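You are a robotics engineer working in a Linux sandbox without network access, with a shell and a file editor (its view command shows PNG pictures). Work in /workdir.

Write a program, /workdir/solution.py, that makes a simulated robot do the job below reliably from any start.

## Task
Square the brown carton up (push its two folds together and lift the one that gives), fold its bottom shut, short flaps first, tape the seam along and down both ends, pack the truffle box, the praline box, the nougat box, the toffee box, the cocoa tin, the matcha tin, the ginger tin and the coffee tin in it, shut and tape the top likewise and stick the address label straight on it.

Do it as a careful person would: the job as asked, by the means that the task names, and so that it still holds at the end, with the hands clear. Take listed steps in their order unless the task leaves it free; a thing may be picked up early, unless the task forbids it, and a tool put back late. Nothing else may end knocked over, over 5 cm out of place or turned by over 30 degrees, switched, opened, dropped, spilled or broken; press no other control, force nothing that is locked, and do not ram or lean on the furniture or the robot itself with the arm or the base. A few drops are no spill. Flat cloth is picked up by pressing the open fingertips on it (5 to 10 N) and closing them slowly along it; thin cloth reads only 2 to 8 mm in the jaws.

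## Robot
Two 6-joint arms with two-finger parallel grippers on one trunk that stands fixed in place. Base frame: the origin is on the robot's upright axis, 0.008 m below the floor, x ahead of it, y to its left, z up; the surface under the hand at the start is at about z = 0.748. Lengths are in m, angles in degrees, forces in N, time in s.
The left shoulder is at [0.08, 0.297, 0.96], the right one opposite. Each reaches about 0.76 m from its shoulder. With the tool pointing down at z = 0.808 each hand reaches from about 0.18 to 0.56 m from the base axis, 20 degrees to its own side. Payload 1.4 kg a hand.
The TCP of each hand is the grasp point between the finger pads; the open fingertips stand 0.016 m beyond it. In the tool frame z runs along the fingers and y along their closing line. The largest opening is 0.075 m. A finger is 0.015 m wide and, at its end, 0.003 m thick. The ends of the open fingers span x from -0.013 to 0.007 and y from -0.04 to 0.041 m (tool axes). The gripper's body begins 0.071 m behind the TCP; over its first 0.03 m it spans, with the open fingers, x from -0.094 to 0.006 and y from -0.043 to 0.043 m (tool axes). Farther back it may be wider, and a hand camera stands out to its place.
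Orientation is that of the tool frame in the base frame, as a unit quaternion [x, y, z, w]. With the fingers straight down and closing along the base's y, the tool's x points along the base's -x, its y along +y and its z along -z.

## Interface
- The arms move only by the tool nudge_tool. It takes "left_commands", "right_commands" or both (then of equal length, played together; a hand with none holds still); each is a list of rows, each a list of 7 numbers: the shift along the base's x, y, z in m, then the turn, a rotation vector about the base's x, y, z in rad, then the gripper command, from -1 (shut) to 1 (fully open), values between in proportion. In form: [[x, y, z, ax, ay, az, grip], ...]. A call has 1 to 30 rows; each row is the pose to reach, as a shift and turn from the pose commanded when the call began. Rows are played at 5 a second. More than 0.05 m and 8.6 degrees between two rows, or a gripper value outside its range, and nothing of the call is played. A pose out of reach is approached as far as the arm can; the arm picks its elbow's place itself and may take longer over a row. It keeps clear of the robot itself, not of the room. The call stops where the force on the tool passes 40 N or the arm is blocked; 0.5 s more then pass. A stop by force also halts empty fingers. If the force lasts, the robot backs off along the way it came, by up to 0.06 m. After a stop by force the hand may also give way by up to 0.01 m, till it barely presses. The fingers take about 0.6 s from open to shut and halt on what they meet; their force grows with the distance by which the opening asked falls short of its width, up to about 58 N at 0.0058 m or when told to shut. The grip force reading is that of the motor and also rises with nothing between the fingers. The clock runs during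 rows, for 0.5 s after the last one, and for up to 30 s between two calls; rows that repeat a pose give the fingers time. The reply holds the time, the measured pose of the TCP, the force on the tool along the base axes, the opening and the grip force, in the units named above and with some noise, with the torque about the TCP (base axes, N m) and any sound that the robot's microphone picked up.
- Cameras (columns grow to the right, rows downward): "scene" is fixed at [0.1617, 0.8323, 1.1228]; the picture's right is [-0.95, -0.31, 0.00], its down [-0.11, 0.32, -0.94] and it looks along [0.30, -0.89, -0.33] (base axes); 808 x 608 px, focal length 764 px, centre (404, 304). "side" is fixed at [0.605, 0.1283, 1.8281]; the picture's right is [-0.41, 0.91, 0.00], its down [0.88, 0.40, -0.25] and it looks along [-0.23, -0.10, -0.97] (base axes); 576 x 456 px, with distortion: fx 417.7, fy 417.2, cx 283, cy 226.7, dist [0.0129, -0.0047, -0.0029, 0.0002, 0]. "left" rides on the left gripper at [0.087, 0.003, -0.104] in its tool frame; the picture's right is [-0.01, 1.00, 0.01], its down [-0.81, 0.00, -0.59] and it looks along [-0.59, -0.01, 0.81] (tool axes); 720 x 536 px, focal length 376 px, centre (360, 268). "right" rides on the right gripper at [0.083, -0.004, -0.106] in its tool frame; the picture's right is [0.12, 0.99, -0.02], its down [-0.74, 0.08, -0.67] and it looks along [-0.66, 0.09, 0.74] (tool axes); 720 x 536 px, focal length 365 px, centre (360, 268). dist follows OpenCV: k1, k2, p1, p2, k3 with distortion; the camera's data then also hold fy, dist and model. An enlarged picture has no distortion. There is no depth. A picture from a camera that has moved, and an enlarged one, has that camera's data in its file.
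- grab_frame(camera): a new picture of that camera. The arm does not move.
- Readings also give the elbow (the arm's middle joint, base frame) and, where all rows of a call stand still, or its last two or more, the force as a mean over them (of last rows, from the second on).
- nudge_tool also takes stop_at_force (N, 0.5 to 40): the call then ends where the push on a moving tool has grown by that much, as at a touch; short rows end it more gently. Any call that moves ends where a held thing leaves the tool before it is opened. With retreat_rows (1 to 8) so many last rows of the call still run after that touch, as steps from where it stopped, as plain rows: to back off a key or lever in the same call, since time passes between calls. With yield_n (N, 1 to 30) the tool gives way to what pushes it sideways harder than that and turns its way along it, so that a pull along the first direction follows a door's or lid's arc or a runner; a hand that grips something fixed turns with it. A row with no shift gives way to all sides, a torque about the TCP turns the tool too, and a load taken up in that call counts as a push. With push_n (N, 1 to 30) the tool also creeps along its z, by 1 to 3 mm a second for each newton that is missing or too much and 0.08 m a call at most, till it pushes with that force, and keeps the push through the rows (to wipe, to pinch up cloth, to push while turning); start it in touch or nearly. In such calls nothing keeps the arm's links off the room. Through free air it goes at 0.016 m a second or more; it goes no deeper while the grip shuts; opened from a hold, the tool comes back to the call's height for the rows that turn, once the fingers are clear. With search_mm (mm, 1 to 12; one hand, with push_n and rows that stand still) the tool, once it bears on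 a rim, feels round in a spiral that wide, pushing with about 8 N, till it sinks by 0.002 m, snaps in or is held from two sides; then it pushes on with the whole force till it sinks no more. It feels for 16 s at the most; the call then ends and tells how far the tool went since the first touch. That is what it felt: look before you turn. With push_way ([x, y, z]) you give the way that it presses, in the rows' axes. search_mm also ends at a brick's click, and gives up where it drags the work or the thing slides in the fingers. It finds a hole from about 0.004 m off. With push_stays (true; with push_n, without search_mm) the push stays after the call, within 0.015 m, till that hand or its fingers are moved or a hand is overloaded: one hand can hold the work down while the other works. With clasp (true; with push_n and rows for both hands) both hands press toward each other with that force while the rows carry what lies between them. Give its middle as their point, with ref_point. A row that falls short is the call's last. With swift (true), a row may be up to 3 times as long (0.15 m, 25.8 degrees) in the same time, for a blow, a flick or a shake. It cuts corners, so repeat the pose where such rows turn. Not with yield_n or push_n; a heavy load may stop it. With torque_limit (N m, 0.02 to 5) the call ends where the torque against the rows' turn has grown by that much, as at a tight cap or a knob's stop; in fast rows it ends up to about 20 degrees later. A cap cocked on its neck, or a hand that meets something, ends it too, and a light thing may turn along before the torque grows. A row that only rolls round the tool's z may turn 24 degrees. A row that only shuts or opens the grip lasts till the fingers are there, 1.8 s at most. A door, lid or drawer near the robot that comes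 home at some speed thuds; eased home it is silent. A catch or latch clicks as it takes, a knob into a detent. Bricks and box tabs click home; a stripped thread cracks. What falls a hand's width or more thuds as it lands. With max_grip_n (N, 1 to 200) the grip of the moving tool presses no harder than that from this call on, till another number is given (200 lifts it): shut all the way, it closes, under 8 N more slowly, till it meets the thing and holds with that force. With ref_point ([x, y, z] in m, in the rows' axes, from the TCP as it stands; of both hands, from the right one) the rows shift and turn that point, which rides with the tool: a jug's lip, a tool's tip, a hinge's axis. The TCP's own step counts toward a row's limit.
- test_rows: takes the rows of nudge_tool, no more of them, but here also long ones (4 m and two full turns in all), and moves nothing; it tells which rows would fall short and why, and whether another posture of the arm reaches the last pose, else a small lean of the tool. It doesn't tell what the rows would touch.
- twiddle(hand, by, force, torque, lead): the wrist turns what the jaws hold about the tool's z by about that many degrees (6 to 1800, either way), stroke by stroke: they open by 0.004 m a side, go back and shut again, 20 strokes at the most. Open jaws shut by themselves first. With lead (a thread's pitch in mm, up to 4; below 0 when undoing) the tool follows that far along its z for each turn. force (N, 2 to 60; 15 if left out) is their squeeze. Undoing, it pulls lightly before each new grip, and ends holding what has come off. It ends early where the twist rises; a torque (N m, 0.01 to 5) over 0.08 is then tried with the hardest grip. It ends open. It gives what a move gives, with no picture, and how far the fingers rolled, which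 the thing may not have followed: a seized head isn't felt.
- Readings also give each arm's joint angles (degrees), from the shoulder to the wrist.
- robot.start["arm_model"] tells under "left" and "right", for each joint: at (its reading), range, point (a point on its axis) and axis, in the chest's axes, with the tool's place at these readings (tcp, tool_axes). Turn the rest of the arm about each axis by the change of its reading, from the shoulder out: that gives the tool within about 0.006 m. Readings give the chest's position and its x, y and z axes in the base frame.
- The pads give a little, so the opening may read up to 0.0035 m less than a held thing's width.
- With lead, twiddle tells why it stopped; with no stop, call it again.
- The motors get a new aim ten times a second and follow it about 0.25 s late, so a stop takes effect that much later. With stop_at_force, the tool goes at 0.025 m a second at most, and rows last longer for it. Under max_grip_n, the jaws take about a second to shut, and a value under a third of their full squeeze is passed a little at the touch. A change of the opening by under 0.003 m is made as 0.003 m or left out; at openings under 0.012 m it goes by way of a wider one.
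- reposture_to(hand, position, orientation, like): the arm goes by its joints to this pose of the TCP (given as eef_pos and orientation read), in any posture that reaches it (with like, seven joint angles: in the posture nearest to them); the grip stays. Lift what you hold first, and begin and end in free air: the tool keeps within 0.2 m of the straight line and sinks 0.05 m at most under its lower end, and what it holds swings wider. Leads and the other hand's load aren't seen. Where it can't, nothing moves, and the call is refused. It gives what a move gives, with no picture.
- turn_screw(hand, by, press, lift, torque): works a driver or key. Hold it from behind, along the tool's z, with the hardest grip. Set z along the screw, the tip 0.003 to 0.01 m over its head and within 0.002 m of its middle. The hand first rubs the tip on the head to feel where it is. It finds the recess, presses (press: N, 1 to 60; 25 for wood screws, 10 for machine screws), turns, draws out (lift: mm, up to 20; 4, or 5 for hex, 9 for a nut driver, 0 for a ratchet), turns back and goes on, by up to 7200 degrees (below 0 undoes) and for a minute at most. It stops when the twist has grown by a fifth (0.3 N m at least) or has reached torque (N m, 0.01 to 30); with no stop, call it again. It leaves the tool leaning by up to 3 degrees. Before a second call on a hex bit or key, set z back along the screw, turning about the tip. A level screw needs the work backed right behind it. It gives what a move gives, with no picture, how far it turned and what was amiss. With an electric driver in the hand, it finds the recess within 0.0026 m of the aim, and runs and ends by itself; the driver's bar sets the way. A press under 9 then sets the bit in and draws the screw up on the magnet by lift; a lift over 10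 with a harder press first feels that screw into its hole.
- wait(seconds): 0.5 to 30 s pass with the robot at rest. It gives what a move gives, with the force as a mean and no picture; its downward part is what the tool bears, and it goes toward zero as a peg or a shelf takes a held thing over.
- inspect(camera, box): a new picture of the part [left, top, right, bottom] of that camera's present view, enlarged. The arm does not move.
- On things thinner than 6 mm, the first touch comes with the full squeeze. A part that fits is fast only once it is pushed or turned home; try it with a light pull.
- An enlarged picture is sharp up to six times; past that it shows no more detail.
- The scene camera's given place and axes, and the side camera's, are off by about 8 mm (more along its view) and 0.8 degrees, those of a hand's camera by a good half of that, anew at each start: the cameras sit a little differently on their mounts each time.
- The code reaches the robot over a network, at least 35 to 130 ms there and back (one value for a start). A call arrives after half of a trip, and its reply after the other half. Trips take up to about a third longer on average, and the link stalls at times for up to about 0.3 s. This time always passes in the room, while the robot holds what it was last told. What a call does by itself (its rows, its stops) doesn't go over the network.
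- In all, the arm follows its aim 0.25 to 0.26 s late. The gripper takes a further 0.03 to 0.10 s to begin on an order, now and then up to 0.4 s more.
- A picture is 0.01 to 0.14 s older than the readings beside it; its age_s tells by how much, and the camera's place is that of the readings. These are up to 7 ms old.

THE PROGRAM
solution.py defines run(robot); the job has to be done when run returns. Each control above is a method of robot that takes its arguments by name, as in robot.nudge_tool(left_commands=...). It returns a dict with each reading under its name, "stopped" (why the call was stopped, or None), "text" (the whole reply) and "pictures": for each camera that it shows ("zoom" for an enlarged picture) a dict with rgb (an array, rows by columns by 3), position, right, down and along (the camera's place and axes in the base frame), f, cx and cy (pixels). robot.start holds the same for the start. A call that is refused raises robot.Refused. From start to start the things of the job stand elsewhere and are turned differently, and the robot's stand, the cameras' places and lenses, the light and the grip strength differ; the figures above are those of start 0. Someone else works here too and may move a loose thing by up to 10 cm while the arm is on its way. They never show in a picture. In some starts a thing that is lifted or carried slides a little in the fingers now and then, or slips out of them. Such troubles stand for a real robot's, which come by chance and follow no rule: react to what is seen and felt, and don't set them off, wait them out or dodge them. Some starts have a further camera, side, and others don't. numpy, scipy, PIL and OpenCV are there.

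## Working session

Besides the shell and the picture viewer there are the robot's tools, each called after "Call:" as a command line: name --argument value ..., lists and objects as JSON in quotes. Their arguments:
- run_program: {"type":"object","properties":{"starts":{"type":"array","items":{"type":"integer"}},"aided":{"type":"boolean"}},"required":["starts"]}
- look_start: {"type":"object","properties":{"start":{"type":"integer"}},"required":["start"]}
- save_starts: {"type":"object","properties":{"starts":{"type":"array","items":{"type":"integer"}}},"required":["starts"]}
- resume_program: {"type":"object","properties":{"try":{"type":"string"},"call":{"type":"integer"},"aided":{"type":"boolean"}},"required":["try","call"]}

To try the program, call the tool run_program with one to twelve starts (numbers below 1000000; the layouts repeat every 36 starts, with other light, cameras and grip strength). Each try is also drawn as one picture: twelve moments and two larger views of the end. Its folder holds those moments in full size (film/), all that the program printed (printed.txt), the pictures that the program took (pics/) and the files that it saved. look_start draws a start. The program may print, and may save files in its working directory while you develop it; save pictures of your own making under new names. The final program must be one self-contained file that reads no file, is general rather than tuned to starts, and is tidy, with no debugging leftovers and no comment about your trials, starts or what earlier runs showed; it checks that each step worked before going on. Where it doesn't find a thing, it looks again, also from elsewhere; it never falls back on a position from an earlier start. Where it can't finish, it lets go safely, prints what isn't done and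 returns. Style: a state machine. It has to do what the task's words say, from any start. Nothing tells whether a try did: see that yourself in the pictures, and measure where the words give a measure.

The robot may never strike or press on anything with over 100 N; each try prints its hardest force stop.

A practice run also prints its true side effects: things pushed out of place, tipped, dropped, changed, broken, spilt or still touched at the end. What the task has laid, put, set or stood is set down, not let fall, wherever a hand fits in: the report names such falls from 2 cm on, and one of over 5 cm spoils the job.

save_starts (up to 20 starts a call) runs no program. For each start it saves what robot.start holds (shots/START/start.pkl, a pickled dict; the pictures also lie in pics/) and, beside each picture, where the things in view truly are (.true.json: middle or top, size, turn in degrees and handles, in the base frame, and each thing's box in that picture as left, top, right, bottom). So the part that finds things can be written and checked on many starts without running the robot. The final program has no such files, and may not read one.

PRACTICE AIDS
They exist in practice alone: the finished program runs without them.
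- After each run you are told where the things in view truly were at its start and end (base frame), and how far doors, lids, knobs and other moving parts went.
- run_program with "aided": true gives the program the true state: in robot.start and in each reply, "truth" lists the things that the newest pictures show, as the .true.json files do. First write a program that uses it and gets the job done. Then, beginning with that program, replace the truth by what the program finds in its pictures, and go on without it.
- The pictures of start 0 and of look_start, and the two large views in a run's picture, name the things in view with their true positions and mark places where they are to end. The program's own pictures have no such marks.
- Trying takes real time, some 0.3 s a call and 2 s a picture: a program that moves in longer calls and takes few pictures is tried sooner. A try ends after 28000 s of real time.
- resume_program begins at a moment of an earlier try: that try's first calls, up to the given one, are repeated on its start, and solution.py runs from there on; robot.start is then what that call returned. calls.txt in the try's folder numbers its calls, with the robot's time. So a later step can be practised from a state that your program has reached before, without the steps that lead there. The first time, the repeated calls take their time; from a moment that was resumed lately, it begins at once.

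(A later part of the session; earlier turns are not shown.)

```bash
cd /workdir; cat src/1_core.py src/2_rig.py
```

```text
import math
import re
from collections import Counter
from contextlib import suppress
from functools import cache, cached_property
from itertools import product, takewhile

import numpy as np
import cv2
from scipy.spatial.transform import Rotation

X, Y, Z = np.eye(3)


# ---------------------------------------------------------------- geometry

def vec(*a):
    return np.array(a, float)


def norm(v):
    return float(np.linalg.norm(v))


def unit(v):
    return np.asarray(v, float) / norm(v)


def sin(deg):
    return math.sin(math.radians(deg))


def cos(deg):
    return math.cos(math.radians(deg))


def heading(deg):
    return vec(cos(deg), sin(deg), 0)


def bearing(v):
    return math.degrees(math.atan2(v[1], v[0]))


def wrap(deg, period=360):
    return (deg + period / 2) % period - period / 2


def expm(w):
    return cv2.Rodrigues(np.asarray(w, float))[0]


def rot(axis, deg):
    return expm(unit(axis) * math.radians(deg))


def rotvec(R):
    return Rotation.from_matrix(R).as_rotvec()


def angle(A, B):
    return math.degrees(norm(rotvec(A @ B.T)))


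def frame(z, x):
    """Tool axes with the fingers along z and the camera's side toward x."""
    z = unit(z)
    x = unit(x - z * np.dot(x, z))
    return np.column_stack([x, np.cross(z, x), z])


class Pose:
    """A place and three axes. `a @ b` chains two poses or carries points (rows) out of frame a."""

    def __init__(self, p=(0, 0, 0), R=np.eye(3)):
        self.p, self.R = np.array(p, float), np.array(R, float)

    def __matmul__(self, other):
        if isinstance(other, Pose):
            return Pose(self.p + self.R @ other.p, self.R @ other.R)
        return np.asarray(other, float) @ self.R.T + self.p

    def __add__(self, shift):
        return Pose(self.p + shift, self.R)

    def inv(self):
        return Pose(-self.R.T @ self.p, self.R.T)

    def toward(self, other, s):
        return Pose(self.p + (other.p - self.p) * s, expm(rotvec(other.R @ self.R.T) * s) @ self.R)

    @property
    def yaw(self):
        return bearing(self.R[:, 0])

    def back(self, d):
        """The tool drawn back along its fingers."""
        return self + -d * self.R[:, 2]


def twist(x):
    return Pose(x[:3], expm(x[3:]))


def flat(p, yaw):
    return Pose(p, rot(Z, yaw))


# ---------------------------------------------------------------- kinematics

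TIP = vec(-.003, 0, .016)
STIFFNESS = vec(80, 80, 80, 10, 10, 10)


def tip_at(point, R, tip=TIP):
    return Pose(point - R @ tip, R)


def hand_balls(opening):
    """Balls (x, y, z, radius) that fill the gripper, in tool axes."""
    balls = []
    for z, xs, out, r in ((.011, (-.008, .002), .002, .005), (0, (-.009, .001), .003, .007),
                          (-.018, (-.022, -.002), .005, .010), (-.038, (-.048, -.026, -.005), .008, .013),
                          (-.058, (-.082, -.055, -.03, -.007), .011, .014)):
        balls += [(x, s * (opening / 2 + out), z, r) for x in xs for s in (1, -1)]
    balls += [(x, y, -.086, .023) for x in (-.075, -.044, -.013) for y in (-.024, .024)]
    balls += [(-.044, 0, -.125, .04), (-.044, 0, -.166, .042), (.095, 0, -.118, .019)]
    balls += [(x, 0, -.125, .009) for x in (.01, .03, .05, .07)]
    return np.array(balls)


class Chain:
    """One arm: base yaw, three pitch joints, wrist yaw and roll."""
    USED = [0, 1, 3, 4, 5, 6]
    LEVEL = np.radians([0, 0, 90, 0, 90, 0])

    def __init__(self, model, chest):
        used = self.USED
        self.limits = np.radians(model['range'])[used]
        self.zero = np.radians(model['at'])[used]
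        self.points = chest @ np.array(model['point'])[used]
        self.axes = np.array([unit(chest.R @ model['axis'][i]) for i in used])
        self.tool = chest @ Pose(model['tcp'], Rotation.from_matrix(np.array(model['tool_axes']).T).as_matrix())
        self.tool, self.points, self.axes = self.joints(self.LEVEL)
        self.zero = self.LEVEL
        base, shoulder, elbow, pitch, yaw, roll = self.points
        self.base, self.shoulder = base, shoulder
        self.upper, self.fore, self.neck = norm(elbow - shoulder), norm(pitch - elbow), yaw[0] - pitch[0]
        self.bend = math.atan2(pitch[2] - elbow[2], pitch[0] - elbow[0])
        centre = vec(yaw[0], roll[1], roll[2])
        self.wrist = self.tool.inv() @ centre
        self.sign = np.sign([self.axes[0, 2], 1, 1, 1, self.axes[4, 2], self.axes[5, 0]])
        links = [(1, shoulder + (elbow - shoulder) * s, .048) for s in (0, .25, .5, .75, 1)]
        links += [(2, pitch - X * d, .04) for d in (0, .05, .1, .15, .2)]
        links += [(3, centre + Z * .055, .04), (3, (pitch + centre) / 2 + Z * .035, .036)]
        self.link, self.link_ball = [k[0] for k in links], np.array([[*k[1], k[2]] for k in links])

    def frames(self, Q):
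        """Turn and shift of each link for rows of joint angles."""
        R, t, out = np.eye(3)[None], np.zeros((1, 3)), []
        for axis, point, a in zip(self.axes, self.points, (np.atleast_2d(Q) - self.zero).T):
            K = np.array([[0, -axis[2], axis[1]], [axis[2], 0, -axis[0]], [-axis[1], axis[0], 0]])
            step = np.eye(3) + np.sin(a)[:, None, None] * K + (1 - np.cos(a))[:, None, None] * (K @ K)
            t = t + (R @ (point - step @ point)[..., None])[..., 0]
            R = R @ step
            out.append((R, t))
        return out

    def joints(self, q):
        links = [Pose(t[0], R[0]) for R, t in self.frames(q)]
        return (links[-1] @ self.tool, np.array([k @ p for k, p in zip(links, self.points)]),
                np.array([k.R @ a for k, a in zip(links, self.axes)]))

    def pose(self, q):
        R, t = self.frames(q)[-1]
        return Pose(t[0], R[0]) @ self.tool

    def balls(self, Q, hand):
        """Centres (rows, balls, 3) and radii of the arm's balls, then of the given ones of the hand."""
        links = self.frames(Q)
        arm = np.stack([links[i][0] @ b[:3] + links[i][1] for i, b in zip(self.link, self.link_ball)], 1)
        R, t = links[-1]
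        tool = (self.tool @ hand[:, :3]) @ R.transpose(0, 2, 1) + t[:, None]
        return np.concatenate([arm, tool], 1), np.r_[self.link_ball[:, 3], hand[:, 3]]

    def solve_all(self, P, R):
        """Joint angles for rows of tool places and axes, and their margins in degrees (below 0: out of reach)."""
        w = P + R @ self.wrist - self.base
        turn = np.arctan2(w[:, 1], w[:, 0])
        c, s = np.cos(turn), np.sin(turn)
        yaw = np.arcsin(np.clip(c * R[:, 1, 2] - s * R[:, 0, 2], -1, 1))
        pitch = (np.arctan2(-R[:, 2, 2], c * R[:, 0, 2] + s * R[:, 1, 2]) + np.pi / 2) % (2 * np.pi) - np.pi / 2
        roll = np.arctan2(c * R[:, 1, 0] - s * R[:, 0, 0], c * R[:, 1, 1] - s * R[:, 0, 1])
        a = np.hypot(w[:, 0], w[:, 1]) - (self.shoulder[0] - self.base[0]) - self.neck * np.cos(pitch)
        b = w[:, 2] - (self.shoulder[2] - self.base[2]) + self.neck * np.sin(pitch)
        d = np.hypot(a, b)
        elbow = np.arccos(np.clip((d * d - self.upper ** 2 - self.fore ** 2) / (2 * self.upper * self.fore), -1, 1))
        lift = np.arctan2(a, b) - np.arctan2(self.fore * np.sin(elbow), self.upper + self.fore * np.cos(elbow))
        elbow += self.bend - np.pi / 2
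        Q = self.LEVEL + self.sign * np.column_stack([turn, lift, elbow, pitch - lift - elbow, yaw, roll])
        margin = np.degrees(np.minimum(Q - self.limits[:, 0], self.limits[:, 1] - Q).min(1))
        return Q, np.minimum(margin, (self.upper + self.fore - d) * 1000)

    def solve(self, pose):
        Q, margin = self.solve_all(pose.p[None], pose.R[None])
        return Q[0], margin[0]

    def strain(self, q, forces):
        """How far the soft joints give while the arm exerts (force, point) pairs."""
        _, points, axes = self.joints(q)
        return sum(np.sum(axes * np.cross(at - points, force), 1) for force, at in forces) / STIFFNESS


# ---------------------------------------------------------------- room and paths

class Block:
    """An obstacle: a box with a pose and half sizes."""

    def __init__(self, pose, half):
        self.pose, self.half = pose, np.array(half, float)

    def distance(self, points):
        x, y, z = np.moveaxis(np.abs((points - self.pose.p) @ self.pose.R) - self.half, -1, 0)
        return np.sqrt(sum(np.maximum(d, 0) ** 2 for d in (x, y, z))) + np.minimum(np.maximum(np.maximum(x, y), z), 0)


ROBOT = [Block(Pose(middle), half) for middle, half in (
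    ((.02, 0, .62), (.135, .49, .275)), ((.06, .3, .94), (.055, .06, .05)), ((.06, -.3, .94), (.055, .06, .05)),
    ((-.03, 0, 1.2), (.035, .04, .5)), ((-.03, 0, 1.56), (.12, .12, .1)))]


def gap_between(a, b):
    """Least gap between two sets of balls, row by row."""
    squares = (a[0] ** 2).sum(2)[:, :, None] + (b[0] ** 2).sum(2)[:, None] - 2 * a[0] @ b[0].swapaxes(1, 2)
    return (np.sqrt(np.abs(squares)) - a[1][:, None] - b[1]).reshape(len(squares), -1).min(1)


class Space:
    """The room as one arm has it, with its hand's balls and the other arm's."""

    def __init__(self, chain, hand, blocks, other=None):
        self.chain, self.hand, self.blocks, self.other = chain, hand, ROBOT + list(blocks), other
        self.slack = np.r_[np.full(len(chain.link), .008), np.clip(np.linalg.norm(hand[:, :3], axis=1) * .05, 0, .008)]
        self.middles, self.spans = np.array([(b.pose.p, np.abs(b.pose.R) @ b.half) for b in self.blocks]).swapaxes(0, 1)

    def gaps(self, Q):
        """The least gap in each posture, as far as it is under 0.03 m."""
        centres, radii = self.chain.balls(Q, self.hand)
        centres, radii, own = centres[:, 2:], (radii + self.slack)[2:], len(self.chain.link) - 2
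        low, high = centres.min(0), centres.max(0)
        middle, span = (low + high) / 2, (high - low) / 2 + radii[:, None] + .03
        gap = np.minimum(.03, .02 + gap_between((centres[:, :3], radii[:3]), (centres[:, own:], radii[own:])))
        close = (np.abs(middle - self.middles[:, None]) < span + self.spans[:, None]).all(2)
        close[:, 0] = False
        for block, near in zip(self.blocks, close):
            if near.any():
                gap = np.minimum(gap, (block.distance(centres[:, near]) - radii[near]).min(1))
        if self.other is not None:
            close = (np.abs(middle - self.other[0][0, :, None]) < span + self.other[1][:, None, None]).all(2)
            if close.any():
                near, theirs = close.any(0), close.any(1)
                gap = np.minimum(gap, gap_between((centres[:, near], radii[near]), (self.other[0][:, theirs], self.other[1][theirs])))
        return gap

    def route(self, q0, q1, margin=.02):
        """Joint way points from q0 to q1. Near its two ends the way may be as tight as they are."""
        ends = np.array([q0, q1])
        tight = np.minimum(self.gaps(ends) - .001, margin)

        def free(a, b):
            Q = np.linspace(a, b, int(np.abs(b - a).max() / .025) + 2)
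            away = np.abs(Q[:, None] - ends).max(2)
            return (self.gaps(Q) >= np.minimum((tight + np.maximum(away - .03, 0) * .03).min(1), margin)).all()

        if free(q0, q1):
            return [q0, q1]
        rng = np.random.default_rng(0)
        low = np.maximum(self.chain.limits[:, 0] + .1, ends.min(0) - .8)
        high = np.minimum(self.chain.limits[:, 1] - .1, ends.max(0) + .8)
        low[2] = max(low[2], .5)
        trees = [[(q0, None)], [(q1, None)]]
        for i in range(2000):
            tree, other = trees[i % 2], trees[1 - i % 2]
            aim = rng.uniform(low, high)
            near = min(tree, key=lambda node: norm(node[0] - aim))
            new = near[0] + (aim - near[0]) * min(1, rng.uniform(.15, .7) / norm(aim - near[0]))
            if not free(near[0], new):
                continue
            tree.append((new, near))
            meet = min(other, key=lambda node: norm(node[0] - new))
            if free(new, meet[0]):
                halves = [[], []]
                for half, node in ((halves[i % 2], tree[-1]), (halves[1 - i % 2], meet)):
                    while node:
                        half.append(node[0])
                        node = node[1]
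                return shortened(halves[0][::-1] + halves[1], free, rng)
        return self.route(q0, q1, margin / 2) if margin > .008 else None


def shortened(way, free, rng):
    for _ in range(60):
        if len(way) < 3:
            break
        i, j = sorted(rng.choice(len(way) - 1, 2, replace=False))
        a, b = (way[k] + (way[k + 1] - way[k]) * rng.uniform() for k in (i, j))
        if free(way[i], way[j + 1]):
            way = way[:i + 1] + way[j + 1:]
        elif free(a, b):
            way = way[:i + 1] + [a, b] + way[j + 1:]
    return way


# ---------------------------------------------------------------- moving the arms

class Trouble(Exception):
    """A step did not work."""


class Moved(Trouble):
    """A thing is not where it was thought to be."""


class Aim:
    """A way point: tool pose, the force to exert at a tool point there, and the jaws' opening (None: as before)."""

    def __init__(self, pose, force=(0, 0, 0), opening=None, at=TIP):
        self.pose, self.force, self.opening, self.at = pose, np.array(force, float), opening, at

    def __add__(self, shift):
        return Aim(self.pose + shift, self.force, self.opening, self.at)

    def exerting(self, force=(0, 0, 0), opening=None):
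        return Aim(self.pose, force, opening, self.at)

    def within(self, frame):
        return Aim(frame @ self.pose, frame.R @ self.force, self.opening, self.at)

    def toward(self, other, s):
        pose = self.pose.toward(other.pose, s)
        start, end = self.pose @ other.at, other.pose @ other.at
        return Aim(tip_at(start + (end - start) * s, pose.R, other.at), self.force + (other.force - self.force) * s,
                   other.opening, other.at)


class Arm:
    FULL = .075
    MOST = np.radians([5, 5, 5, 14, 14, 8])

    def __init__(self, name, model, reading):
        self.name, self.model, self.chest = name, model, Pose(reading['chest position'])
        self.chain = self.nominal = Chain(model, self.chest)
        self.side, self.errors = np.sign(self.chain.base[1]), np.zeros(15)
        self.held, self.grip, self.busy, self.adrift = None, None, False, False
        self.read(reading)
        self.opening = self.width
        self.restart()

    def calibrate(self, errors):
        """Take these errors into account: six joint offsets, the base's shift, the camera's shift and turn."""
        q = self.solve(self.aim.pose)[0] + errors[:6] - self.errors[:6]
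        self.errors, self.chain = errors, Chain(self.model, self.chest + errors[6:9])
        self.aim = Aim(self.chain.pose(q), self.aim.force, None, self.aim.at)

    def camera(self, read_q, mount, errors=None):
        """Where the hand's camera truly is at these joint readings."""
        errors = self.errors if errors is None else errors
        return self.nominal.pose(read_q + errors[:6]) @ mount @ twist(errors[9:]) + errors[6:9]

    def read(self, reading):
        key = self.name + '_'
        self.read_pose = Pose(reading[key + 'eef_pos'], Rotation.from_quat(reading[key + 'orientation']).as_matrix())
        self.read_q = self.nominal.solve(self.read_pose)[0]
        self.force = np.array(reading.get(key + 'mean force', reading[key + 'ft_force']))
        self.width, self.squeeze = reading[key + 'gripper_width'], reading[key + 'gripper_force']

    def restart(self):
        """After a stop the arm is told to stay where it is."""
        self.command, self.aim = self.read_pose, Aim(self.pose)
        self.relax()

    def relax(self):
        self.bias, self.shift = np.zeros(6), np.zeros(3)

    @property
    def q(self):
        return self.read_q + self.errors[:6]

    @property
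    def pose(self):
        return self.chain.pose(self.q)

    def solve(self, pose):
        return self.chain.solve(pose)

    def reach(self, pose):
        return self.solve(pose)[1]

    def hand(self, opening=None):
        balls = hand_balls(self.width if opening is None else opening)
        return np.vstack([balls, self.held.balls(self.grip.inv())]) if self.held else balls

    def balls(self, Q=None, hand=None):
        """The room that the other arm has to leave to this one."""
        centres, radii = self.chain.balls(self.q if Q is None else Q, self.hand() if hand is None else hand)
        return centres, radii + .02 * (np.arange(len(radii)) < len(self.chain.link) + len(hand_balls(0)))

    def row(self, aim):
        """The command that brings the soft arm, with its offsets, to an aim."""
        q = self.solve(aim.pose + self.shift)[0]
        forces = [(aim.force, aim.pose @ aim.at)]
        if self.held:
            forces.append((Z * self.held.WEIGHT, aim.pose @ self.grip.inv() @ self.held.BALANCE))
        strain = self.chain.strain(q, forces)
        return self.nominal.pose(np.clip(q + strain + self.bias - self.errors[:6], *(self.chain.limits + (.02, -.02)).T))

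    def lag(self):
        """How far the tool's working point is from its aim."""
        return self.aim.pose @ self.aim.at - self.pose @ self.aim.at

    def correct(self):
        """Add to the joints' commands what they fell short by."""
        change = self.solve(self.aim.pose)[0] - self.q
        self.bias = (self.bias + change) / max(np.abs((self.bias + change) / self.MOST).max(), 1)

    def urge(self, shift):
        """Shift the commands from now on, without changing the aims."""
        self.shift = (self.shift + shift) / max(norm(self.shift + shift) / .04, 1)


class Rig:
    """Both arms and the cameras."""

    def __init__(self, robot, model):
        self.robot, self.heard = robot, []
        self.left, self.right = self.arms = [Arm(name, model[name], robot.start) for name in ('left', 'right')]

    def other(self, arm):
        return self.right if arm is self.left else self.left

    def call(self, name, **arguments):
        try:
            reply = getattr(self.robot, name)(**arguments)
        except self.robot.Refused as refusal:
            raise Trouble(f'{name} was refused: {refusal}')
        self.heard += [line[7:] for line in reply['text'].split('\n') if line.startswith('heard: ')]
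        if 'left_eef_pos' in reply:
            for arm in self.arms:
                arm.read(reply)
        return reply

    def play(self, rows, **options):
        """Play rows of aims, equally many for each arm. Returns why it stopped early, or None."""
        lists = {}
        for arm, aims in rows.items():
            lists[arm], opening = [], arm.opening
            for aim in aims:
                if arm.reach(aim.pose) < -1:
                    raise Trouble(f'the {arm.name} hand does not reach {np.round(aim.pose.p, 3)}')
                opening = opening if aim.opening is None else aim.opening
                lists[arm].append((arm.row(aim), opening, aim))
        steps = [{arm: (arm.command, arm.opening, arm.aim) for arm in lists}]
        for row in zip(*lists.values()):
            last, row = steps[-1], dict(zip(lists, row))
            n = max(int(max(norm(row[a][0].p - last[a][0].p) / .048, angle(row[a][0].R, last[a][0].R) / 8.3)) for a in row)
            steps += [{a: (last[a][0].toward(row[a][0], (i + 1) / (n + 1)), *row[a][1:]) for a in row} for i in range(n + 1)]
        return self.send(steps[1:], options)

    def send(self, steps, options):
        """Send rows of (command, opening, aim). Card that springs away from open jaws stops a call, but is no reason to end."""
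        while steps:
            part, arms = steps[:30], list(steps[0])
            for arm in arms:
                self.anchor(arm)
            commands = {arm.name + '_commands': [
                [*map(float, step[arm][0].p - arm.command.p), *map(float, rotvec(step[arm][0].R @ arm.command.R.T)),
                 float(np.clip(2 * step[arm][1] / Arm.FULL - 1, -1, 1))] for step in part] for arm in arms}
            reply = self.call('nudge_tool', **commands, **options)
            stopped = reply['stopped'] or ('out of reach' if 'out of reach' in reply['text'] else None)
            loss = re.search(r'row (\d+) \((left|right) hand\): the held thing left', stopped or '')
            part = part[:max(int(loss[1]), 1)] if loss else part
            for arm in arms:
                (arm.command, arm.opening, arm.aim), arm.adrift = part[-1][arm], arm.adrift or bool(stopped)
            if stopped and not (loss and getattr(self, loss[2]).opening > .005):
                for arm in arms:
                    arm.restart()
                return stopped
            steps = steps[len(part):]
        return None

    def anchor(self, arm):
        """After a stop, tell the arm its pose outright, so that the next rows start from a known one."""
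        if arm.adrift:
            pose = arm.row(arm.aim)
            with suppress(Trouble):
                reply = self.call('reposture_to', hand=arm.name, position=pose.p.tolist(),
                                  orientation=Rotation.from_matrix(pose.R).as_quat().tolist())
                arm.command, arm.adrift = (arm.read_pose, True) if reply['stopped'] else (pose, False)

    def go(self, ways, speed=.1, spin=30, hold=0, **options):
        """Move along straight lines through way points (poses or aims), the arms in step."""
        ways = {arm: [w if isinstance(w, Aim) else Aim(w) for w in (way if isinstance(way, list) else [way])]
                for arm, way in ways.items()}
        rows, last = {arm: [] for arm in ways}, {arm: arm.aim for arm in ways}
        for i in range(max(map(len, ways.values()))):
            aims = {arm: way[min(i, len(way) - 1)] for arm, way in ways.items()}
            seconds = max(max(norm(a.pose @ a.at - last[arm].pose @ a.at) / speed, angle(a.pose.R, last[arm].pose.R) / spin,
                              norm(a.force - last[arm].force) / 15) for arm, a in aims.items())
            n = max(1, math.ceil(seconds * 5 - .2))
            for arm, aim in aims.items():
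                rows[arm] += [last[arm].toward(aim, (j + 1) / n) for j in range(n)]
            last = aims
        return self.play({arm: row + row[-1:] * hold for arm, row in rows.items()}, **options)

    def jaws(self, arm, opening, hold=2, **options):
        aim = arm.aim
        return self.play({arm: [Aim(aim.pose, aim.force, opening, aim.at)] * (1 + hold)}, **options)

    def settle(self, *arms, tolerance=.0015, tries=4):
        """Make up for friction and load until the tools are where they are aimed."""
        for attempt in range(tries):
            late = [arm for arm in arms if norm(arm.lag()) > tolerance + attempt * .0008]
            if not late:
                return
            for arm in late:
                arm.correct()
            self.play({arm: [arm.aim] * 2 for arm in late})

    def back_off(self, shifts, speed=.08):
        """Take the force off and shift the hands, toward their bases as far as their reach needs."""
        ways = {}
        for arm, shift in shifts.items():
            inward = unit((arm.chain.base - arm.aim.pose.p) * (1, 1, 0))
            aims = [arm.aim.exerting() + (shift + inward * d) for d in (0, .01, -.01, .02, -.02, .035, .05)]
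            ways[arm] = [arm.aim.exerting(), max(aims, key=lambda aim: min(arm.reach(aim.pose), 2))]
        return self.go(ways, speed)

    def space(self, arm, blocks, opening=None, other=True):
        return Space(arm.chain, arm.hand(opening), blocks, self.other(arm).balls() if other else None)

    def travel(self, goals, blocks, opening=None, margin=.02):
        """Bring the hands to poses by a free way: together where that is clear, else one after the other."""
        ends, openings = {}, opening if isinstance(opening, dict) else dict.fromkeys(goals, opening)
        for arm, pose in goals.items():
            ends[arm], reach = arm.solve(pose)
            if reach < 0:
                raise Trouble(f'the {arm.name} hand does not reach {np.round(pose.p, 3)}')
        rows = None
        if len(goals) == 2:
            spaces = {arm: self.space(arm, blocks, openings.get(arm), False) for arm in goals}
            ways = {arm: spaces[arm].route(arm.q, q, margin) for arm, q in ends.items()}
            if all(ways.values()):
                rows = {arm: joint_rows(spaces[arm], way) for arm, way in ways.items()}
                n = max(map(len, rows.values()))
                rows = {arm: np.array(r + r[-1:] * (n - len(r))) for arm, r in rows.items()}
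                gaps = gap_between(*(arm.balls(r) for arm, r in rows.items()))
                if gaps.min() < min(.03, gaps[0] - .002, gaps[-1] - .002):
                    rows = None
        if rows:
            return self.follow(rows, openings)
        waiting = list(goals)
        while waiting:
            for arm in waiting:
                space = self.space(arm, blocks, openings.get(arm))
                apart = gap_between(arm.balls(ends[arm]), space.other)[0] > (0 if waiting[1:] else -.035)
                way = space.route(arm.q, ends[arm], margin) if apart else None
                if way:
                    break
            else:
                raise Trouble(f'no free way for the {arm.name} hand')
            self.follow({arm: joint_rows(space, way)}, openings)
            waiting.remove(arm)

    def follow(self, rows, openings):
        for arm in rows:
            arm.relax()
        pause = 2 * any(openings.get(arm) is not None and openings[arm] < arm.width - .015 for arm in rows)
        stopped = self.play({arm: [Aim(arm.chain.pose(q), opening=openings.get(arm)) for q in [r[0]] * pause + list(r)] for arm, r in rows.items()})
        if stopped:
            raise Trouble(f'an arm was stopped on its way: {stopped}')


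def joint_rows(space, way):
    """Rows along joint way points, slow at the ends, at corners and where there is little room."""
    parts = [np.linspace(a, b, int(np.abs(b - a).max() / .03) + 2)[1:] for a, b in zip(way, way[1:])]
    Q = np.vstack([way[0], *parts])
    poses, pace = [space.chain.pose(q) for q in Q], np.interp(space.gaps(Q), (.01, .03), (.35, 1))
    lengths = [max(norm(u.p - v.p) / .04, angle(u.R, v.R) / 8, np.abs(a - b).max() / .15) + 1e-6 for u, v, a, b in zip(poses, poses[1:], Q, Q[1:])]
    pace[np.cumsum([0, *map(len, parts)])] = .3
    far = np.cumsum([0, *lengths])
    pace = (pace + .4 * np.abs(far - far[:, None])).min(1)
    times = np.cumsum([0, *(lengths / pace[1:])])
    return list(np.transpose([np.interp(np.linspace(0, times[-1], int(times[-1]) + 2)[1:], times, joint) for joint in Q.T]))
```

```bash
cd /workdir; cat src/5_carton.py src/6_plans.py
```

```text
# ---------------------------------------------------------------- the carton

LONG, SHORT, WALL, FLAP, BOARD, SLOT = .23, .16, .101, .08, .0035, .0043
ENDS, SIDES = ('right', 'left'), ('front', 'back')


class Carton:
    """The carton. Its frame lies amid the hinges of the open end, z out of that end, x toward the right wall."""

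    def __init__(self, pose=Pose(), corner=90, closed=False, folds=None):
        self.pose, self.corner, self.closed = pose, corner, closed
        self.folds = dict.fromkeys(ENDS + SIDES, 0) | (folds or {})
        self.depth = WALL + (BOARD if closed else FLAP)

    def changed(self, pose=None, corner=None, **folds):
        return Carton(pose or self.pose, corner or self.corner, self.closed, self.folds | folds)

    def placed(self, foot, yaw, lying=False):
        """On the table with the middle of its walls over a point: open end up, or lying on its front wall."""
        if not lying:
            return self.changed(flat(foot + Z * self.depth, yaw))
        R = rot(Z, yaw) @ rot(X, 90)
        return self.changed(Pose(foot + Z * (BOARD + SHORT / 2 * sin(self.corner)) + R[:, 2] * WALL / 2, R))

    def facing(self, yaw):
        """The same standing carton, with its walls named so that its frame is turned about this far."""
        if abs(wrap(self.pose.yaw - yaw)) < 90:
            return self
        return self.changed(self.pose @ flat((0, 0, 0), 180), **dict(zip(ENDS[::-1] + SIDES[::-1], self.folds.values())))

    @property
    def lying(self):
        return self.pose.R[2, 2] < .7

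    @property
    def middle(self):
        return self.pose @ vec(0, 0, -WALL / 2)

    @property
    def foot(self):
        return vec(*self.middle[:2], self.points()[:, 2].min())

    def points(self):
        """Points all over the room that it takes."""
        u, v, w = np.mgrid[-.5:.5:8j, -.5:.5:6j, -self.depth:FLAP * cos(min(self.folds.values())):8j].reshape(3, -1)
        return self.pose @ np.column_stack([u * (LONG + 2 * BOARD) + v * SHORT * cos(self.corner),
                                            v * (SHORT * sin(self.corner) + 2 * BOARD), w])

    def hinge(self, side):
        """Frame on the middle of a flap's hinge, x out of the wall, and half the hinge's length."""
        across, sign = heading(self.corner), 1 if side in ('right', 'back') else -1
        if side in SIDES:
            return self.pose @ flat(sign * across * SHORT / 2, sign * 90), LONG / 2
        return self.pose @ flat(vec(sign * LONG / 2, 0, -BOARD), self.corner - sign * 90), SHORT / 2

    def flap(self, side, fold):
        """Frame on the middle of the hinge: z toward the flap's free edge, x out of its outer face."""
        return self.hinge(side)[0] @ Pose(R=rot(Y, -fold))

    def blocks(self, without=()):
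        blocks = []
        for side, fold in self.folds.items():
            hinge, half = self.hinge(side)
            blocks.append(Block(hinge @ Pose((BOARD / 2, 0, -self.depth / 2)), (BOARD / 2, half, self.depth / 2)))
            if side not in without:
                blocks.append(Block(self.flap(side, fold) @ Pose((BOARD / 2, 0, FLAP / 2)), (BOARD / 2, half, FLAP / 2)))
        return blocks

    def solids(self):
        solids = []
        for side, fold in self.folds.items():
            hinge, half = self.hinge(side)
            height, sheet = WALL - 2 * BOARD * (side in ENDS), oblong(0, BOARD, SLOT - half, half - SLOT)
            far = hinge @ Pose((0, 0, -height), rot(X, 180) @ rot(Y, -90 * self.closed))
            solids += [Solid(hinge, oblong(0, BOARD, -half, half), -height, 0, BROWN),
                       Solid(hinge @ Pose(R=rot(Y, -fold)), sheet, 0, FLAP, BROWN, fold < 75),
                       Solid(far, sheet, 0, FLAP, BROWN, not self.closed)]
        return solids


# ---------------------------------------------------------------- choosing how a hand does a step

def attitudes(step, steepest=90):
    """Tool axes that point down or lean up to so far, with every roll."""
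    return np.array([rot(heading(toward), lean) @ DOWN @ rot(Z, roll) for lean in range(0, steepest + 1, step)
                     for toward in np.linspace(0, 360, max(1, round(360 / step * sin(lean))), endpoint=False)
                     for roll in range(0, 360, step)])


DOWN, NOWHERE = frame(-Z, -X), np.zeros((0, 4))
ATTITUDES = attitudes(15)
PAD = vec(-.003, 0, .006)
FINGER_TIP = np.array([(x, y, .016) for x in (-.013, .007) for y in (-.0023, .0023)])


def touch(point, R, way, force=0):
    """The shut fingertips bear on a point, with the corner or edge that is foremost along a way."""
    ahead = FINGER_TIP @ (way @ R)
    at = FINGER_TIP[ahead > ahead.max() - 1e-4].mean(0)
    return Aim(tip_at(point, R, at), way * force, None, at)


def ease(gap):
    """1 for a gap that is ample, 0 for one that is too tight."""
    return np.minimum(gap / .015 + .3, 1)


class Step:
    """One hand's way through a step. Its merit is 1 at best, and 0 or less where it can't be done."""

    def __init__(self, merit=-1., arm=None, aims=(), hand=None):
        self.merit, self.arm, self.aims, self.hand = merit, arm, aims, hand

    @cached_property
    def balls(self):
        return self.arm.balls(np.array([self.arm.solve(aim.pose)[0] for aim in self.aims]), self.hand)

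    @property
    def swept(self):
        """Centres and radii of all the room that the arm needs on the way."""
        centres, radii = self.balls
        return centres.reshape(1, -1, 3), np.tile(radii, len(centres))


class Plan:
    """All the ways (a cost and aims each) in which a hand could do a step, in a frame that is placed later."""

    def __init__(self, ways, opening=0, near=(), load=None):
        costs, self.ways = zip(*ways)
        self.P, self.R = (np.array([[getattr(aim.pose, part) for aim in way] for way in self.ways]) for part in 'pR')
        self.hand, self.near = hand_balls(opening), near
        room = np.ones(len(costs))
        for block in near:
            centres = self.P[:, :, None] + self.hand[:, :3] @ self.R.swapaxes(2, 3)
            room = np.minimum(room, ease((block.distance(centres) - self.hand[:, 3])[..., 8:].min((1, 2))))
        self.kept = np.flatnonzero(room > 0)
        self.P, self.R, self.room, self.worth = (k[self.kept] for k in (self.P, self.R, room, np.exp(-np.array(costs))))
        self.hand = self.hand if load is None else np.vstack([self.hand, load])

    def best(self, arm, frames, blocks, other=None, least=0.):
        """The best way for an arm, with the plan's frame in one place or in one for each aim."""
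        frames = frames if isinstance(frames, list) else [frames] * self.P.shape[1]
        p, R = np.array([f.p for f in frames]), np.array([f.R for f in frames])
        Q, margin = arm.chain.solve_all(((R @ self.P[..., None])[..., 0] + p).reshape(-1, 3), (R @ self.R).reshape(-1, 3, 3))
        Q, bound = Q.reshape(-1, len(frames), 6), np.minimum(margin.reshape(-1, len(frames)).min(1) / 16, self.room)
        order, space, chosen = np.argsort(-bound * self.worth), Space(arm.chain, self.hand, blocks, other), None
        for start in range(0, len(order), 12):
            some = order[start:start + 12]
            if bound[some[0]] * self.worth[some[0]] <= least:
                break
            gaps = space.gaps(Q[some].reshape(-1, 6)).reshape(len(some), -1).min(1)
            centres, radii = arm.chain.balls(Q[some].reshape(-1, 6), NOWHERE)
            centres = (centres.reshape(len(some), len(frames), -1, 3) - p[:, None]) @ R
            for block in self.near:
                gaps = np.minimum(gaps, (block.distance(centres) - radii).min((1, 2)))
            merits = np.minimum(bound[some], ease(gaps)) * self.worth[some]
            if merits.max() > least:
                least, chosen = float(merits.max()), self.ways[self.kept[some[merits.argmax()]]]
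        return Step(least, arm, [aim.within(f) for aim, f in zip(chosen, frames)], self.hand) if chosen else Step()


def finest(steps):
    return max(steps, key=lambda step: step.merit)


def pick_best(choices, merit, enough=1.):
    """Of (worth, choice) pairs, the choice for which worth times merit(choice, least) is most, or None."""
    best, chosen = 0, None
    for worth, choice in sorted(choices, key=lambda pair: -pair[0]):
        if worth * enough <= best * 1.05:
            break
        value = worth * min(merit(choice, best / worth), enough)
        if value > best:
            best, chosen = value, choice
    return chosen


# ---------------------------------------------------------------- the ways of each step

OPENING = ((9, 18), (18, 15), (30, 9), (45, 6), (60, 4), (75, 3), (90, 2.5))
BENDING = (90, 100, 110, 120, 130, 138)


@cache
def squaring_plan(side, off, start):
    """The frame lies on the table under the left fold, x toward the right one.

    The aims: over the table, beside the fold, at it, through the corner angles of OPENING, then those of BENDING.
    The left fingertips bear on the lower board of their fold, the right fingers' flank on the upper board of theirs.
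    """
    angles = [start] + [max(a, start) for a, _ in OPENING]

    def way(turn, tilt):
        def tip(x, z, lean, force, down=0):
            return touch(vec(x, off, z), rot(X, tilt) @ rot(Y, -side * lean) @ frame(-Z, turn * Y), -Z).exerting((side * force, 0, -down))

        forces = np.interp(angles, *zip(*OPENING))
        if side > 0:
            opening = [tip(-BOARD * sin(a), .001, np.interp(a, (30, 75), (24, 34)), force, force / 6) for a, force in zip(angles, forces)]
            bending = [tip(-.007, .05, 40, 0)] + [tip(-.006, .05, 58, a / 35) for a in BENDING]
        else:
            opening = [tip(LONG + .001 + SHORT * cos(a) + BOARD * sin(a), max(SHORT * sin(a) - .004 - a / 9000, .003), 7, force)
                       for a, force in zip(angles, forces)]
            bending = [tip(LONG + (.007 - .05 * cos(a)) / sin(a) + .14 * cos(a), .14 * sin(a), 24, a / 35) for a in (90, *BENDING)]
        beside = opening[0].exerting() + -X * side * .016
        return [beside + Z * .02, beside, *opening, *bending]

    return Plan((abs(tilt) / 25, way(turn, tilt)) for turn in (1, -1) for tilt in range(-30, 31, 10))


@cache
def sliding_plan(side, corner, lying, closed, *folds):
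    """The frame lies on the table under the carton's middle: the fingertips bear on one end of it, low if it lies."""
    carton = Carton(Pose(), corner, closed, dict(zip(ENDS + SIDES, folds))).placed(vec(0, 0, 0), 0, lying)
    end, inward = X * (-side * (LONG / 2 + BOARD) - lying * cos(corner) * SHORT / 2), X * side
    if lying:
        touches = [(abs(tilt) / 40 + lean / 200, touch(end + Z * .0045, rot(X, tilt) @ rot(Y, -side * lean) @ frame(-Z, turn * Y), -Z))
                   for turn, tilt, lean in product((1, -1), range(-30, 31, 10), range(25, 66, 10))]
    else:
        touches = [(cost, touch(end + Z * (carton.depth - .028), R, inward)) for cost, R in clasping(side, .05)]
    return Plan(((cost, [aim + (Z * .02 - inward * .025), aim + inward * -.015, aim + inward * .004] + [aim.exerting(inward * 5)] * 5)
                 for cost, aim in touches), 0, carton.blocks())


def clasping(side, least=.3):
    """Costs and tool axes with which one corner of the fingertips bears on an end wall."""
    return [(.4 - min(abs(R[0, 0]), .3) - .1 * R[0, 2] * side, R) for R in ATTITUDES if R[0, 2] * side > least]


@cache
def pinch_plan(side, corner, leads):
    """In the carton's frame: the jaws come over a flap's free edge, then hold it, bent outward by each of the leads."""
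    carton = Carton(corner=corner)
    hinge, half = carton.hinge(side)

    def way(turn, slant, off, share):
        poses = [hinge @ Pose((BOARD / 2, off, .057), rot(Y, lead * share) @ rot(X, slant) @ frame(-Z, turn * Y)) for lead in leads]
        return [Aim(pose) for pose in [poses[0].back(.05 / cos(slant) ** .5), *poses]]

    ways = ((abs(slant) / 400 + abs(off) * 3 + abs(share - 1) / 5, way(turn, slant, off, share)) for turn, slant, off, share in product(
        (1, -1), range(-60, 61, 12), np.linspace(-.4, .4, 5) * half, (.5, 1, 1.4) if any(leads) else (1,)))
    return Plan(ways, .04, carton.blocks([side]) + [Block(hinge @ Pose((BOARD / 2, 0, .03)), (0, half, .03))])


@cache
def edge_plan(side, start=0):
    """In the carton's frame: the fingertips lie across a flap's free edge and press it down along its arc."""
    carton = Carton(folds=dict.fromkeys(ENDS, 95 * (side in SIDES)) | {'front': 45 * (side == 'back')})
    hinge, half = carton.hinge(side)
    force, lowest = (9, -.045) if side in ENDS else (13, .003)
    arc = [(rot(Y, -a) @ vec(BOARD * min(.5 + a / 60, 1), 0, FLAP) + X * .008 * (a / 52) ** 2, np.interp(a, (25, 52), (force, 4)))
           for a in [start] + [a for a in (6, 13, 22, 32, 42, 52) if a > start + 4]]
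    points = [(arc[0][0] + Z * .014, 0), *arc, *((vec(-.056, 0, z), 4) for z in np.linspace(.03, lowest, 5 if side in ENDS else 3))]
    ways = ((abs(lean) / 300 + abs(off) * 2 + abs(skew) / 120,
             [Aim(tip_at(p + vec(.005 * (turn < 0), off, 0), rot(Z, skew) @ rot(X, lean) @ frame(-Z, turn * X)), -Z * f).within(hinge)
              for p, f in points])
            for turn, lean, skew, off in product((1, -1)[:1 + (side in SIDES)], range(-40, 41, 10), range(-30, 31, 15), np.linspace(-.5, .5, 5) * half))
    return Plan(ways, 0, carton.blocks([side]))


@cache
def squeeze_plan(side):
    """In the carton's frame: the open jaws come down astride an end wall and its bent flap, and close on both."""
    carton = Carton(folds=dict.fromkeys(ENDS, 70))
    points = ((-.012, .05, 0), (-.012, 0, 3), (-.012, -.03, 3), (-.003, -.03, 0))

    def way(turn, lean, tilt, off):
        R = rot(X, lean) @ rot(Y, tilt) @ frame(-Z, turn * Y)
        return [Aim(tip_at(vec(x, off, z), R), -Z * f).within(carton.hinge(side)[0]) for x, z, f in points]

    return Plan(((abs(k[1]) / 200 + abs(k[2]) / 70 + abs(k[3]) * 2, way(*k)) for k in product(
        (1, -1), range(-40, 41, 10), (-10, 0, 10), (-.04, -.02, 0, .02, .04))), Arm.FULL, carton.blocks([side]))


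@cache
def shutting_plan():
    """In the carton's frame: the open hand comes down astride the seam's left end and holds both long flaps shut."""
    def way(lean):
        R = rot(Y, lean) @ DOWN
        return [touch(vec(-.08, 0, BOARD + z), R, -Z).exerting(-Z * force, opening) for z, force, opening in (
            (.075, 0, .075), (.04, 2, .075), (.02, 6, .075), (.01, 8, .06), (0, 10, .05), (0, 14, .05))]

    return Plan(((abs(lean + 10) / 200, way(lean)) for lean in range(-50, 31, 10)), Arm.FULL, Carton(folds=SHUT).blocks(SIDES))


SHUT = dict.fromkeys(ENDS + SIDES, 90)
STEADY = ((-.04, .06), (0, .06), (.04, .06))


@cache
def dab_plan(*points):
    """In the carton's frame: the shut fingertips come down on one of these points of its top."""
    return Plan(((.7 * (1 + R[2, 2]) + abs(R[2, 0]) * .2, [touch(vec(*p, BOARD), R, -Z)]) for p in points for R in attitudes(15, 60)),
                0, Carton(folds=SHUT).blocks())


def gun_grip(reverse):
    """The tool on the gun's handle; reversed, its camera is on the side of the roll."""
    return Pose((-.045 if reverse else -.065, -.0175, .026), frame(sin(20) * X - cos(20) * Z, X if reverse else -X))


@cache
def gun_plan(reverse):
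    return Plan([(0, [Aim(gun_grip(reverse) + Z * .06), Aim(gun_grip(reverse))])], .045)


@cache
def nudging_plan(far):
    """In the gun's frame: the fingertips come down behind the roll and push it ahead."""
    return Plan((1 + R[2, 2] + abs(R[0, 0]) / 4, [touch(vec(x, .016, z), R, X) for x, z in ((-.035, .08), (-.035, .03), (far - .018, .03))])
                for R in attitudes(15, 30) if R[0, 2] > .1 and abs(R[0, 0]) < .5)


def rolling(grip, x, z, pitch, force=(0, 0, 0)):
    """In the carton's frame: the gun's roller on the line of the seam, the gun pitched about it."""
    R = rot(Y, pitch + 90) @ rot(X, 90)
    return Aim(tip_at(vec(x, 0, z), R, Gun.ROLLER) @ grip, force, None, grip.inv() @ Gun.ROLLER)


AT_WALL, ON_TOP, TAB = LONG / 2 + BOARD + Gun.ROLLER_RADIUS, BOARD + Gun.ROLLER_RADIUS, .058
TAPING = ((AT_WALL + .03, -.053, 10), (AT_WALL, -.053, 10), (AT_WALL, .01, 10), (.06, ON_TOP, 0), (0, ON_TOP, -10),
          (-.05, ON_TOP, -25), (-.1, ON_TOP, -52), (-AT_WALL, .005, -55), (-AT_WALL, -.06, -55), (-AT_WALL - .03, -.06, -34))


@cache
def taping_plan(first=0):
    grip = gun_grip(True)
    return Plan([(0, [rolling(grip, *k) for k in TAPING[first:]])], .02, load=Gun('').balls(grip.inv()))


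PIVOT = vec(0, -.0575, -.0225)


@cache
def pivot_plan(side):
    """The frame lies amid the two fingertips that hold the carton by its end walls."""
    wall = -X * side * (LONG / 2 + BOARD)
    return Plan(((cost, [touch(wall, R, X * side)] * 7) for cost, R in clasping(side)), 0, [Block(Pose(), (LONG / 2 + BOARD, .2, .2))])


OFF_MIDDLE = .005


def good_grip(tilt, short=0.):
    """The tool on a good, tilted about the jaws' closing line."""
    return tip_at(vec(-short, 0, Good.HEIGHT - np.interp(tilt, (20, 30), (.007, .011))), rot(Y, -tilt) @ DOWN, PAD)


@cache
def dragging_plan():
    """The frame lies amid a good's top, x away from the arm: the fingertips press on it and draw it nearer."""
    return Plan((abs(R[1, 2]) / 3, [touch(vec(x, 0, z), R, -Z, force) for x, z, force in ((.006, .02, 0), (.006, 0, 3), (-.07, 0, 3))])
                for R in attitudes(10, 70) if R[0, 2] > .3)


@cache
def picking_plan(square, tilt, short=0., askew=False):
    """In a good's frame: from above to the grip. A box is taken by its faces, unless that may be askew."""
    grip = good_grip(tilt, short)
    yaws = range(0, 360, 90 if square and not askew else 10)
    return Plan(((square * abs(wrap(yaw, 90)) / 25, [Aim(pose).within(flat((0, 0, 0), yaw)) for pose in (grip.back(.02) + Z * .035, grip)])
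                 for yaw in yaws), .066)


@cache
def righting_plan():
    """In a lying good's frame: the jaws take it aslant, from the side of its lid, so that they can stand it up."""
    grips = [Good.ON_SIDE @ good_grip(tilt, .006) @ tip_at(PAD, rot(Z, roll), PAD) for tilt, roll in ((50, 0), (40, 180))]
    return Plan(((0, [Aim(grip.back(.02) + Z * .04), Aim(grip)]) for grip in grips), .066)


@cache
def packing_plan(tilt, x, y, z, square):
    """In the carton's frame: a good goes down between the flaps to its place, in five aims.

    Then the hand rises off it. By a box it comes down again on the side of the carton's middle, and pushes it to the wall.
    """
    def way(yaw, cant, entry):
        grip, out = flat((0, 0, 0), yaw) @ good_grip(tilt, OFF_MIDDLE), np.sign(y)
        path = [(y / 2 + entry / 1200, FLAP + .02 - z, entry), (y, 0, cant + 200 * y * square)]
        path = [*np.linspace(*path, 5), (y, .034, path[1][2])]
        path += [(out * far, high, cant + 200 * out * far) for far, high in ((-.018, .034), (-.018, .004), (.036, .004)) if square]
        return [Aim(tip_at(vec(x, across, z + high) + grip @ TIP, rot(X, lean) @ grip.R)) for across, high, lean in path]

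    yaws = (0, 180) if square else (-20, -10, 0, 10, 20, 160, 170, 180, 190, 200)
    return Plan(((abs(cant) / 30 + abs(entry) / 200 + abs(wrap(yaw, 180)) / 100, way(yaw, cant, entry)) for yaw, cant, entry in product(
        yaws, (-4, 0, 4) if square else (-8, -4, 0, 4, 8), range(-30, 31, 10))), .056, Carton(closed=True).blocks())


def label_grip(skew, turn, dip, cant):
    """The tool on the label's free end, in the label's frame. The jaws come askew, and bend that end up."""
    return Pose((-.037, 0, 0), rot(X, cant) @ rot(Y, dip)) @ tip_at(-X * .008 * abs(sin(skew)), frame(heading(skew), turn * heading(skew + 90)))


@cache
def label_plan(skew, turn, laying):
    """In the label's frame. To take it, the jaws come before its free end, onto it, and up.

    To lay it, its far end touches first and the jaws come down on an arc about that. The last three aims draw them away.
    """
    def way(dip, cant):
        arc = [.085 * vec(1 - cos(a), 0, sin(a)) for a in np.linspace(dip + 10, dip / 3, 5)]
        shifts = (arc[0] + Z * .015, *arc, *(arc[-1] + vec(*k) for k in ((-.012, 0, 0), (-.025, 0, .01), (-.025, 0, .04)))) if laying else (
            -X * .035, X * 0, Z * .02, vec(-.01, 0, .05), vec(-.04, 0, .08))
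        return [Aim(label_grip(skew, turn, dip, cant) + shift) for shift in shifts]

    return Plan(((dip / 120 + abs(cant) / 60, way(dip, cant)) for dip, cant in product(range(12, 65 if laying else 45, 4), range(-16, 17, 8))),
                .012 if laying else .03)
```

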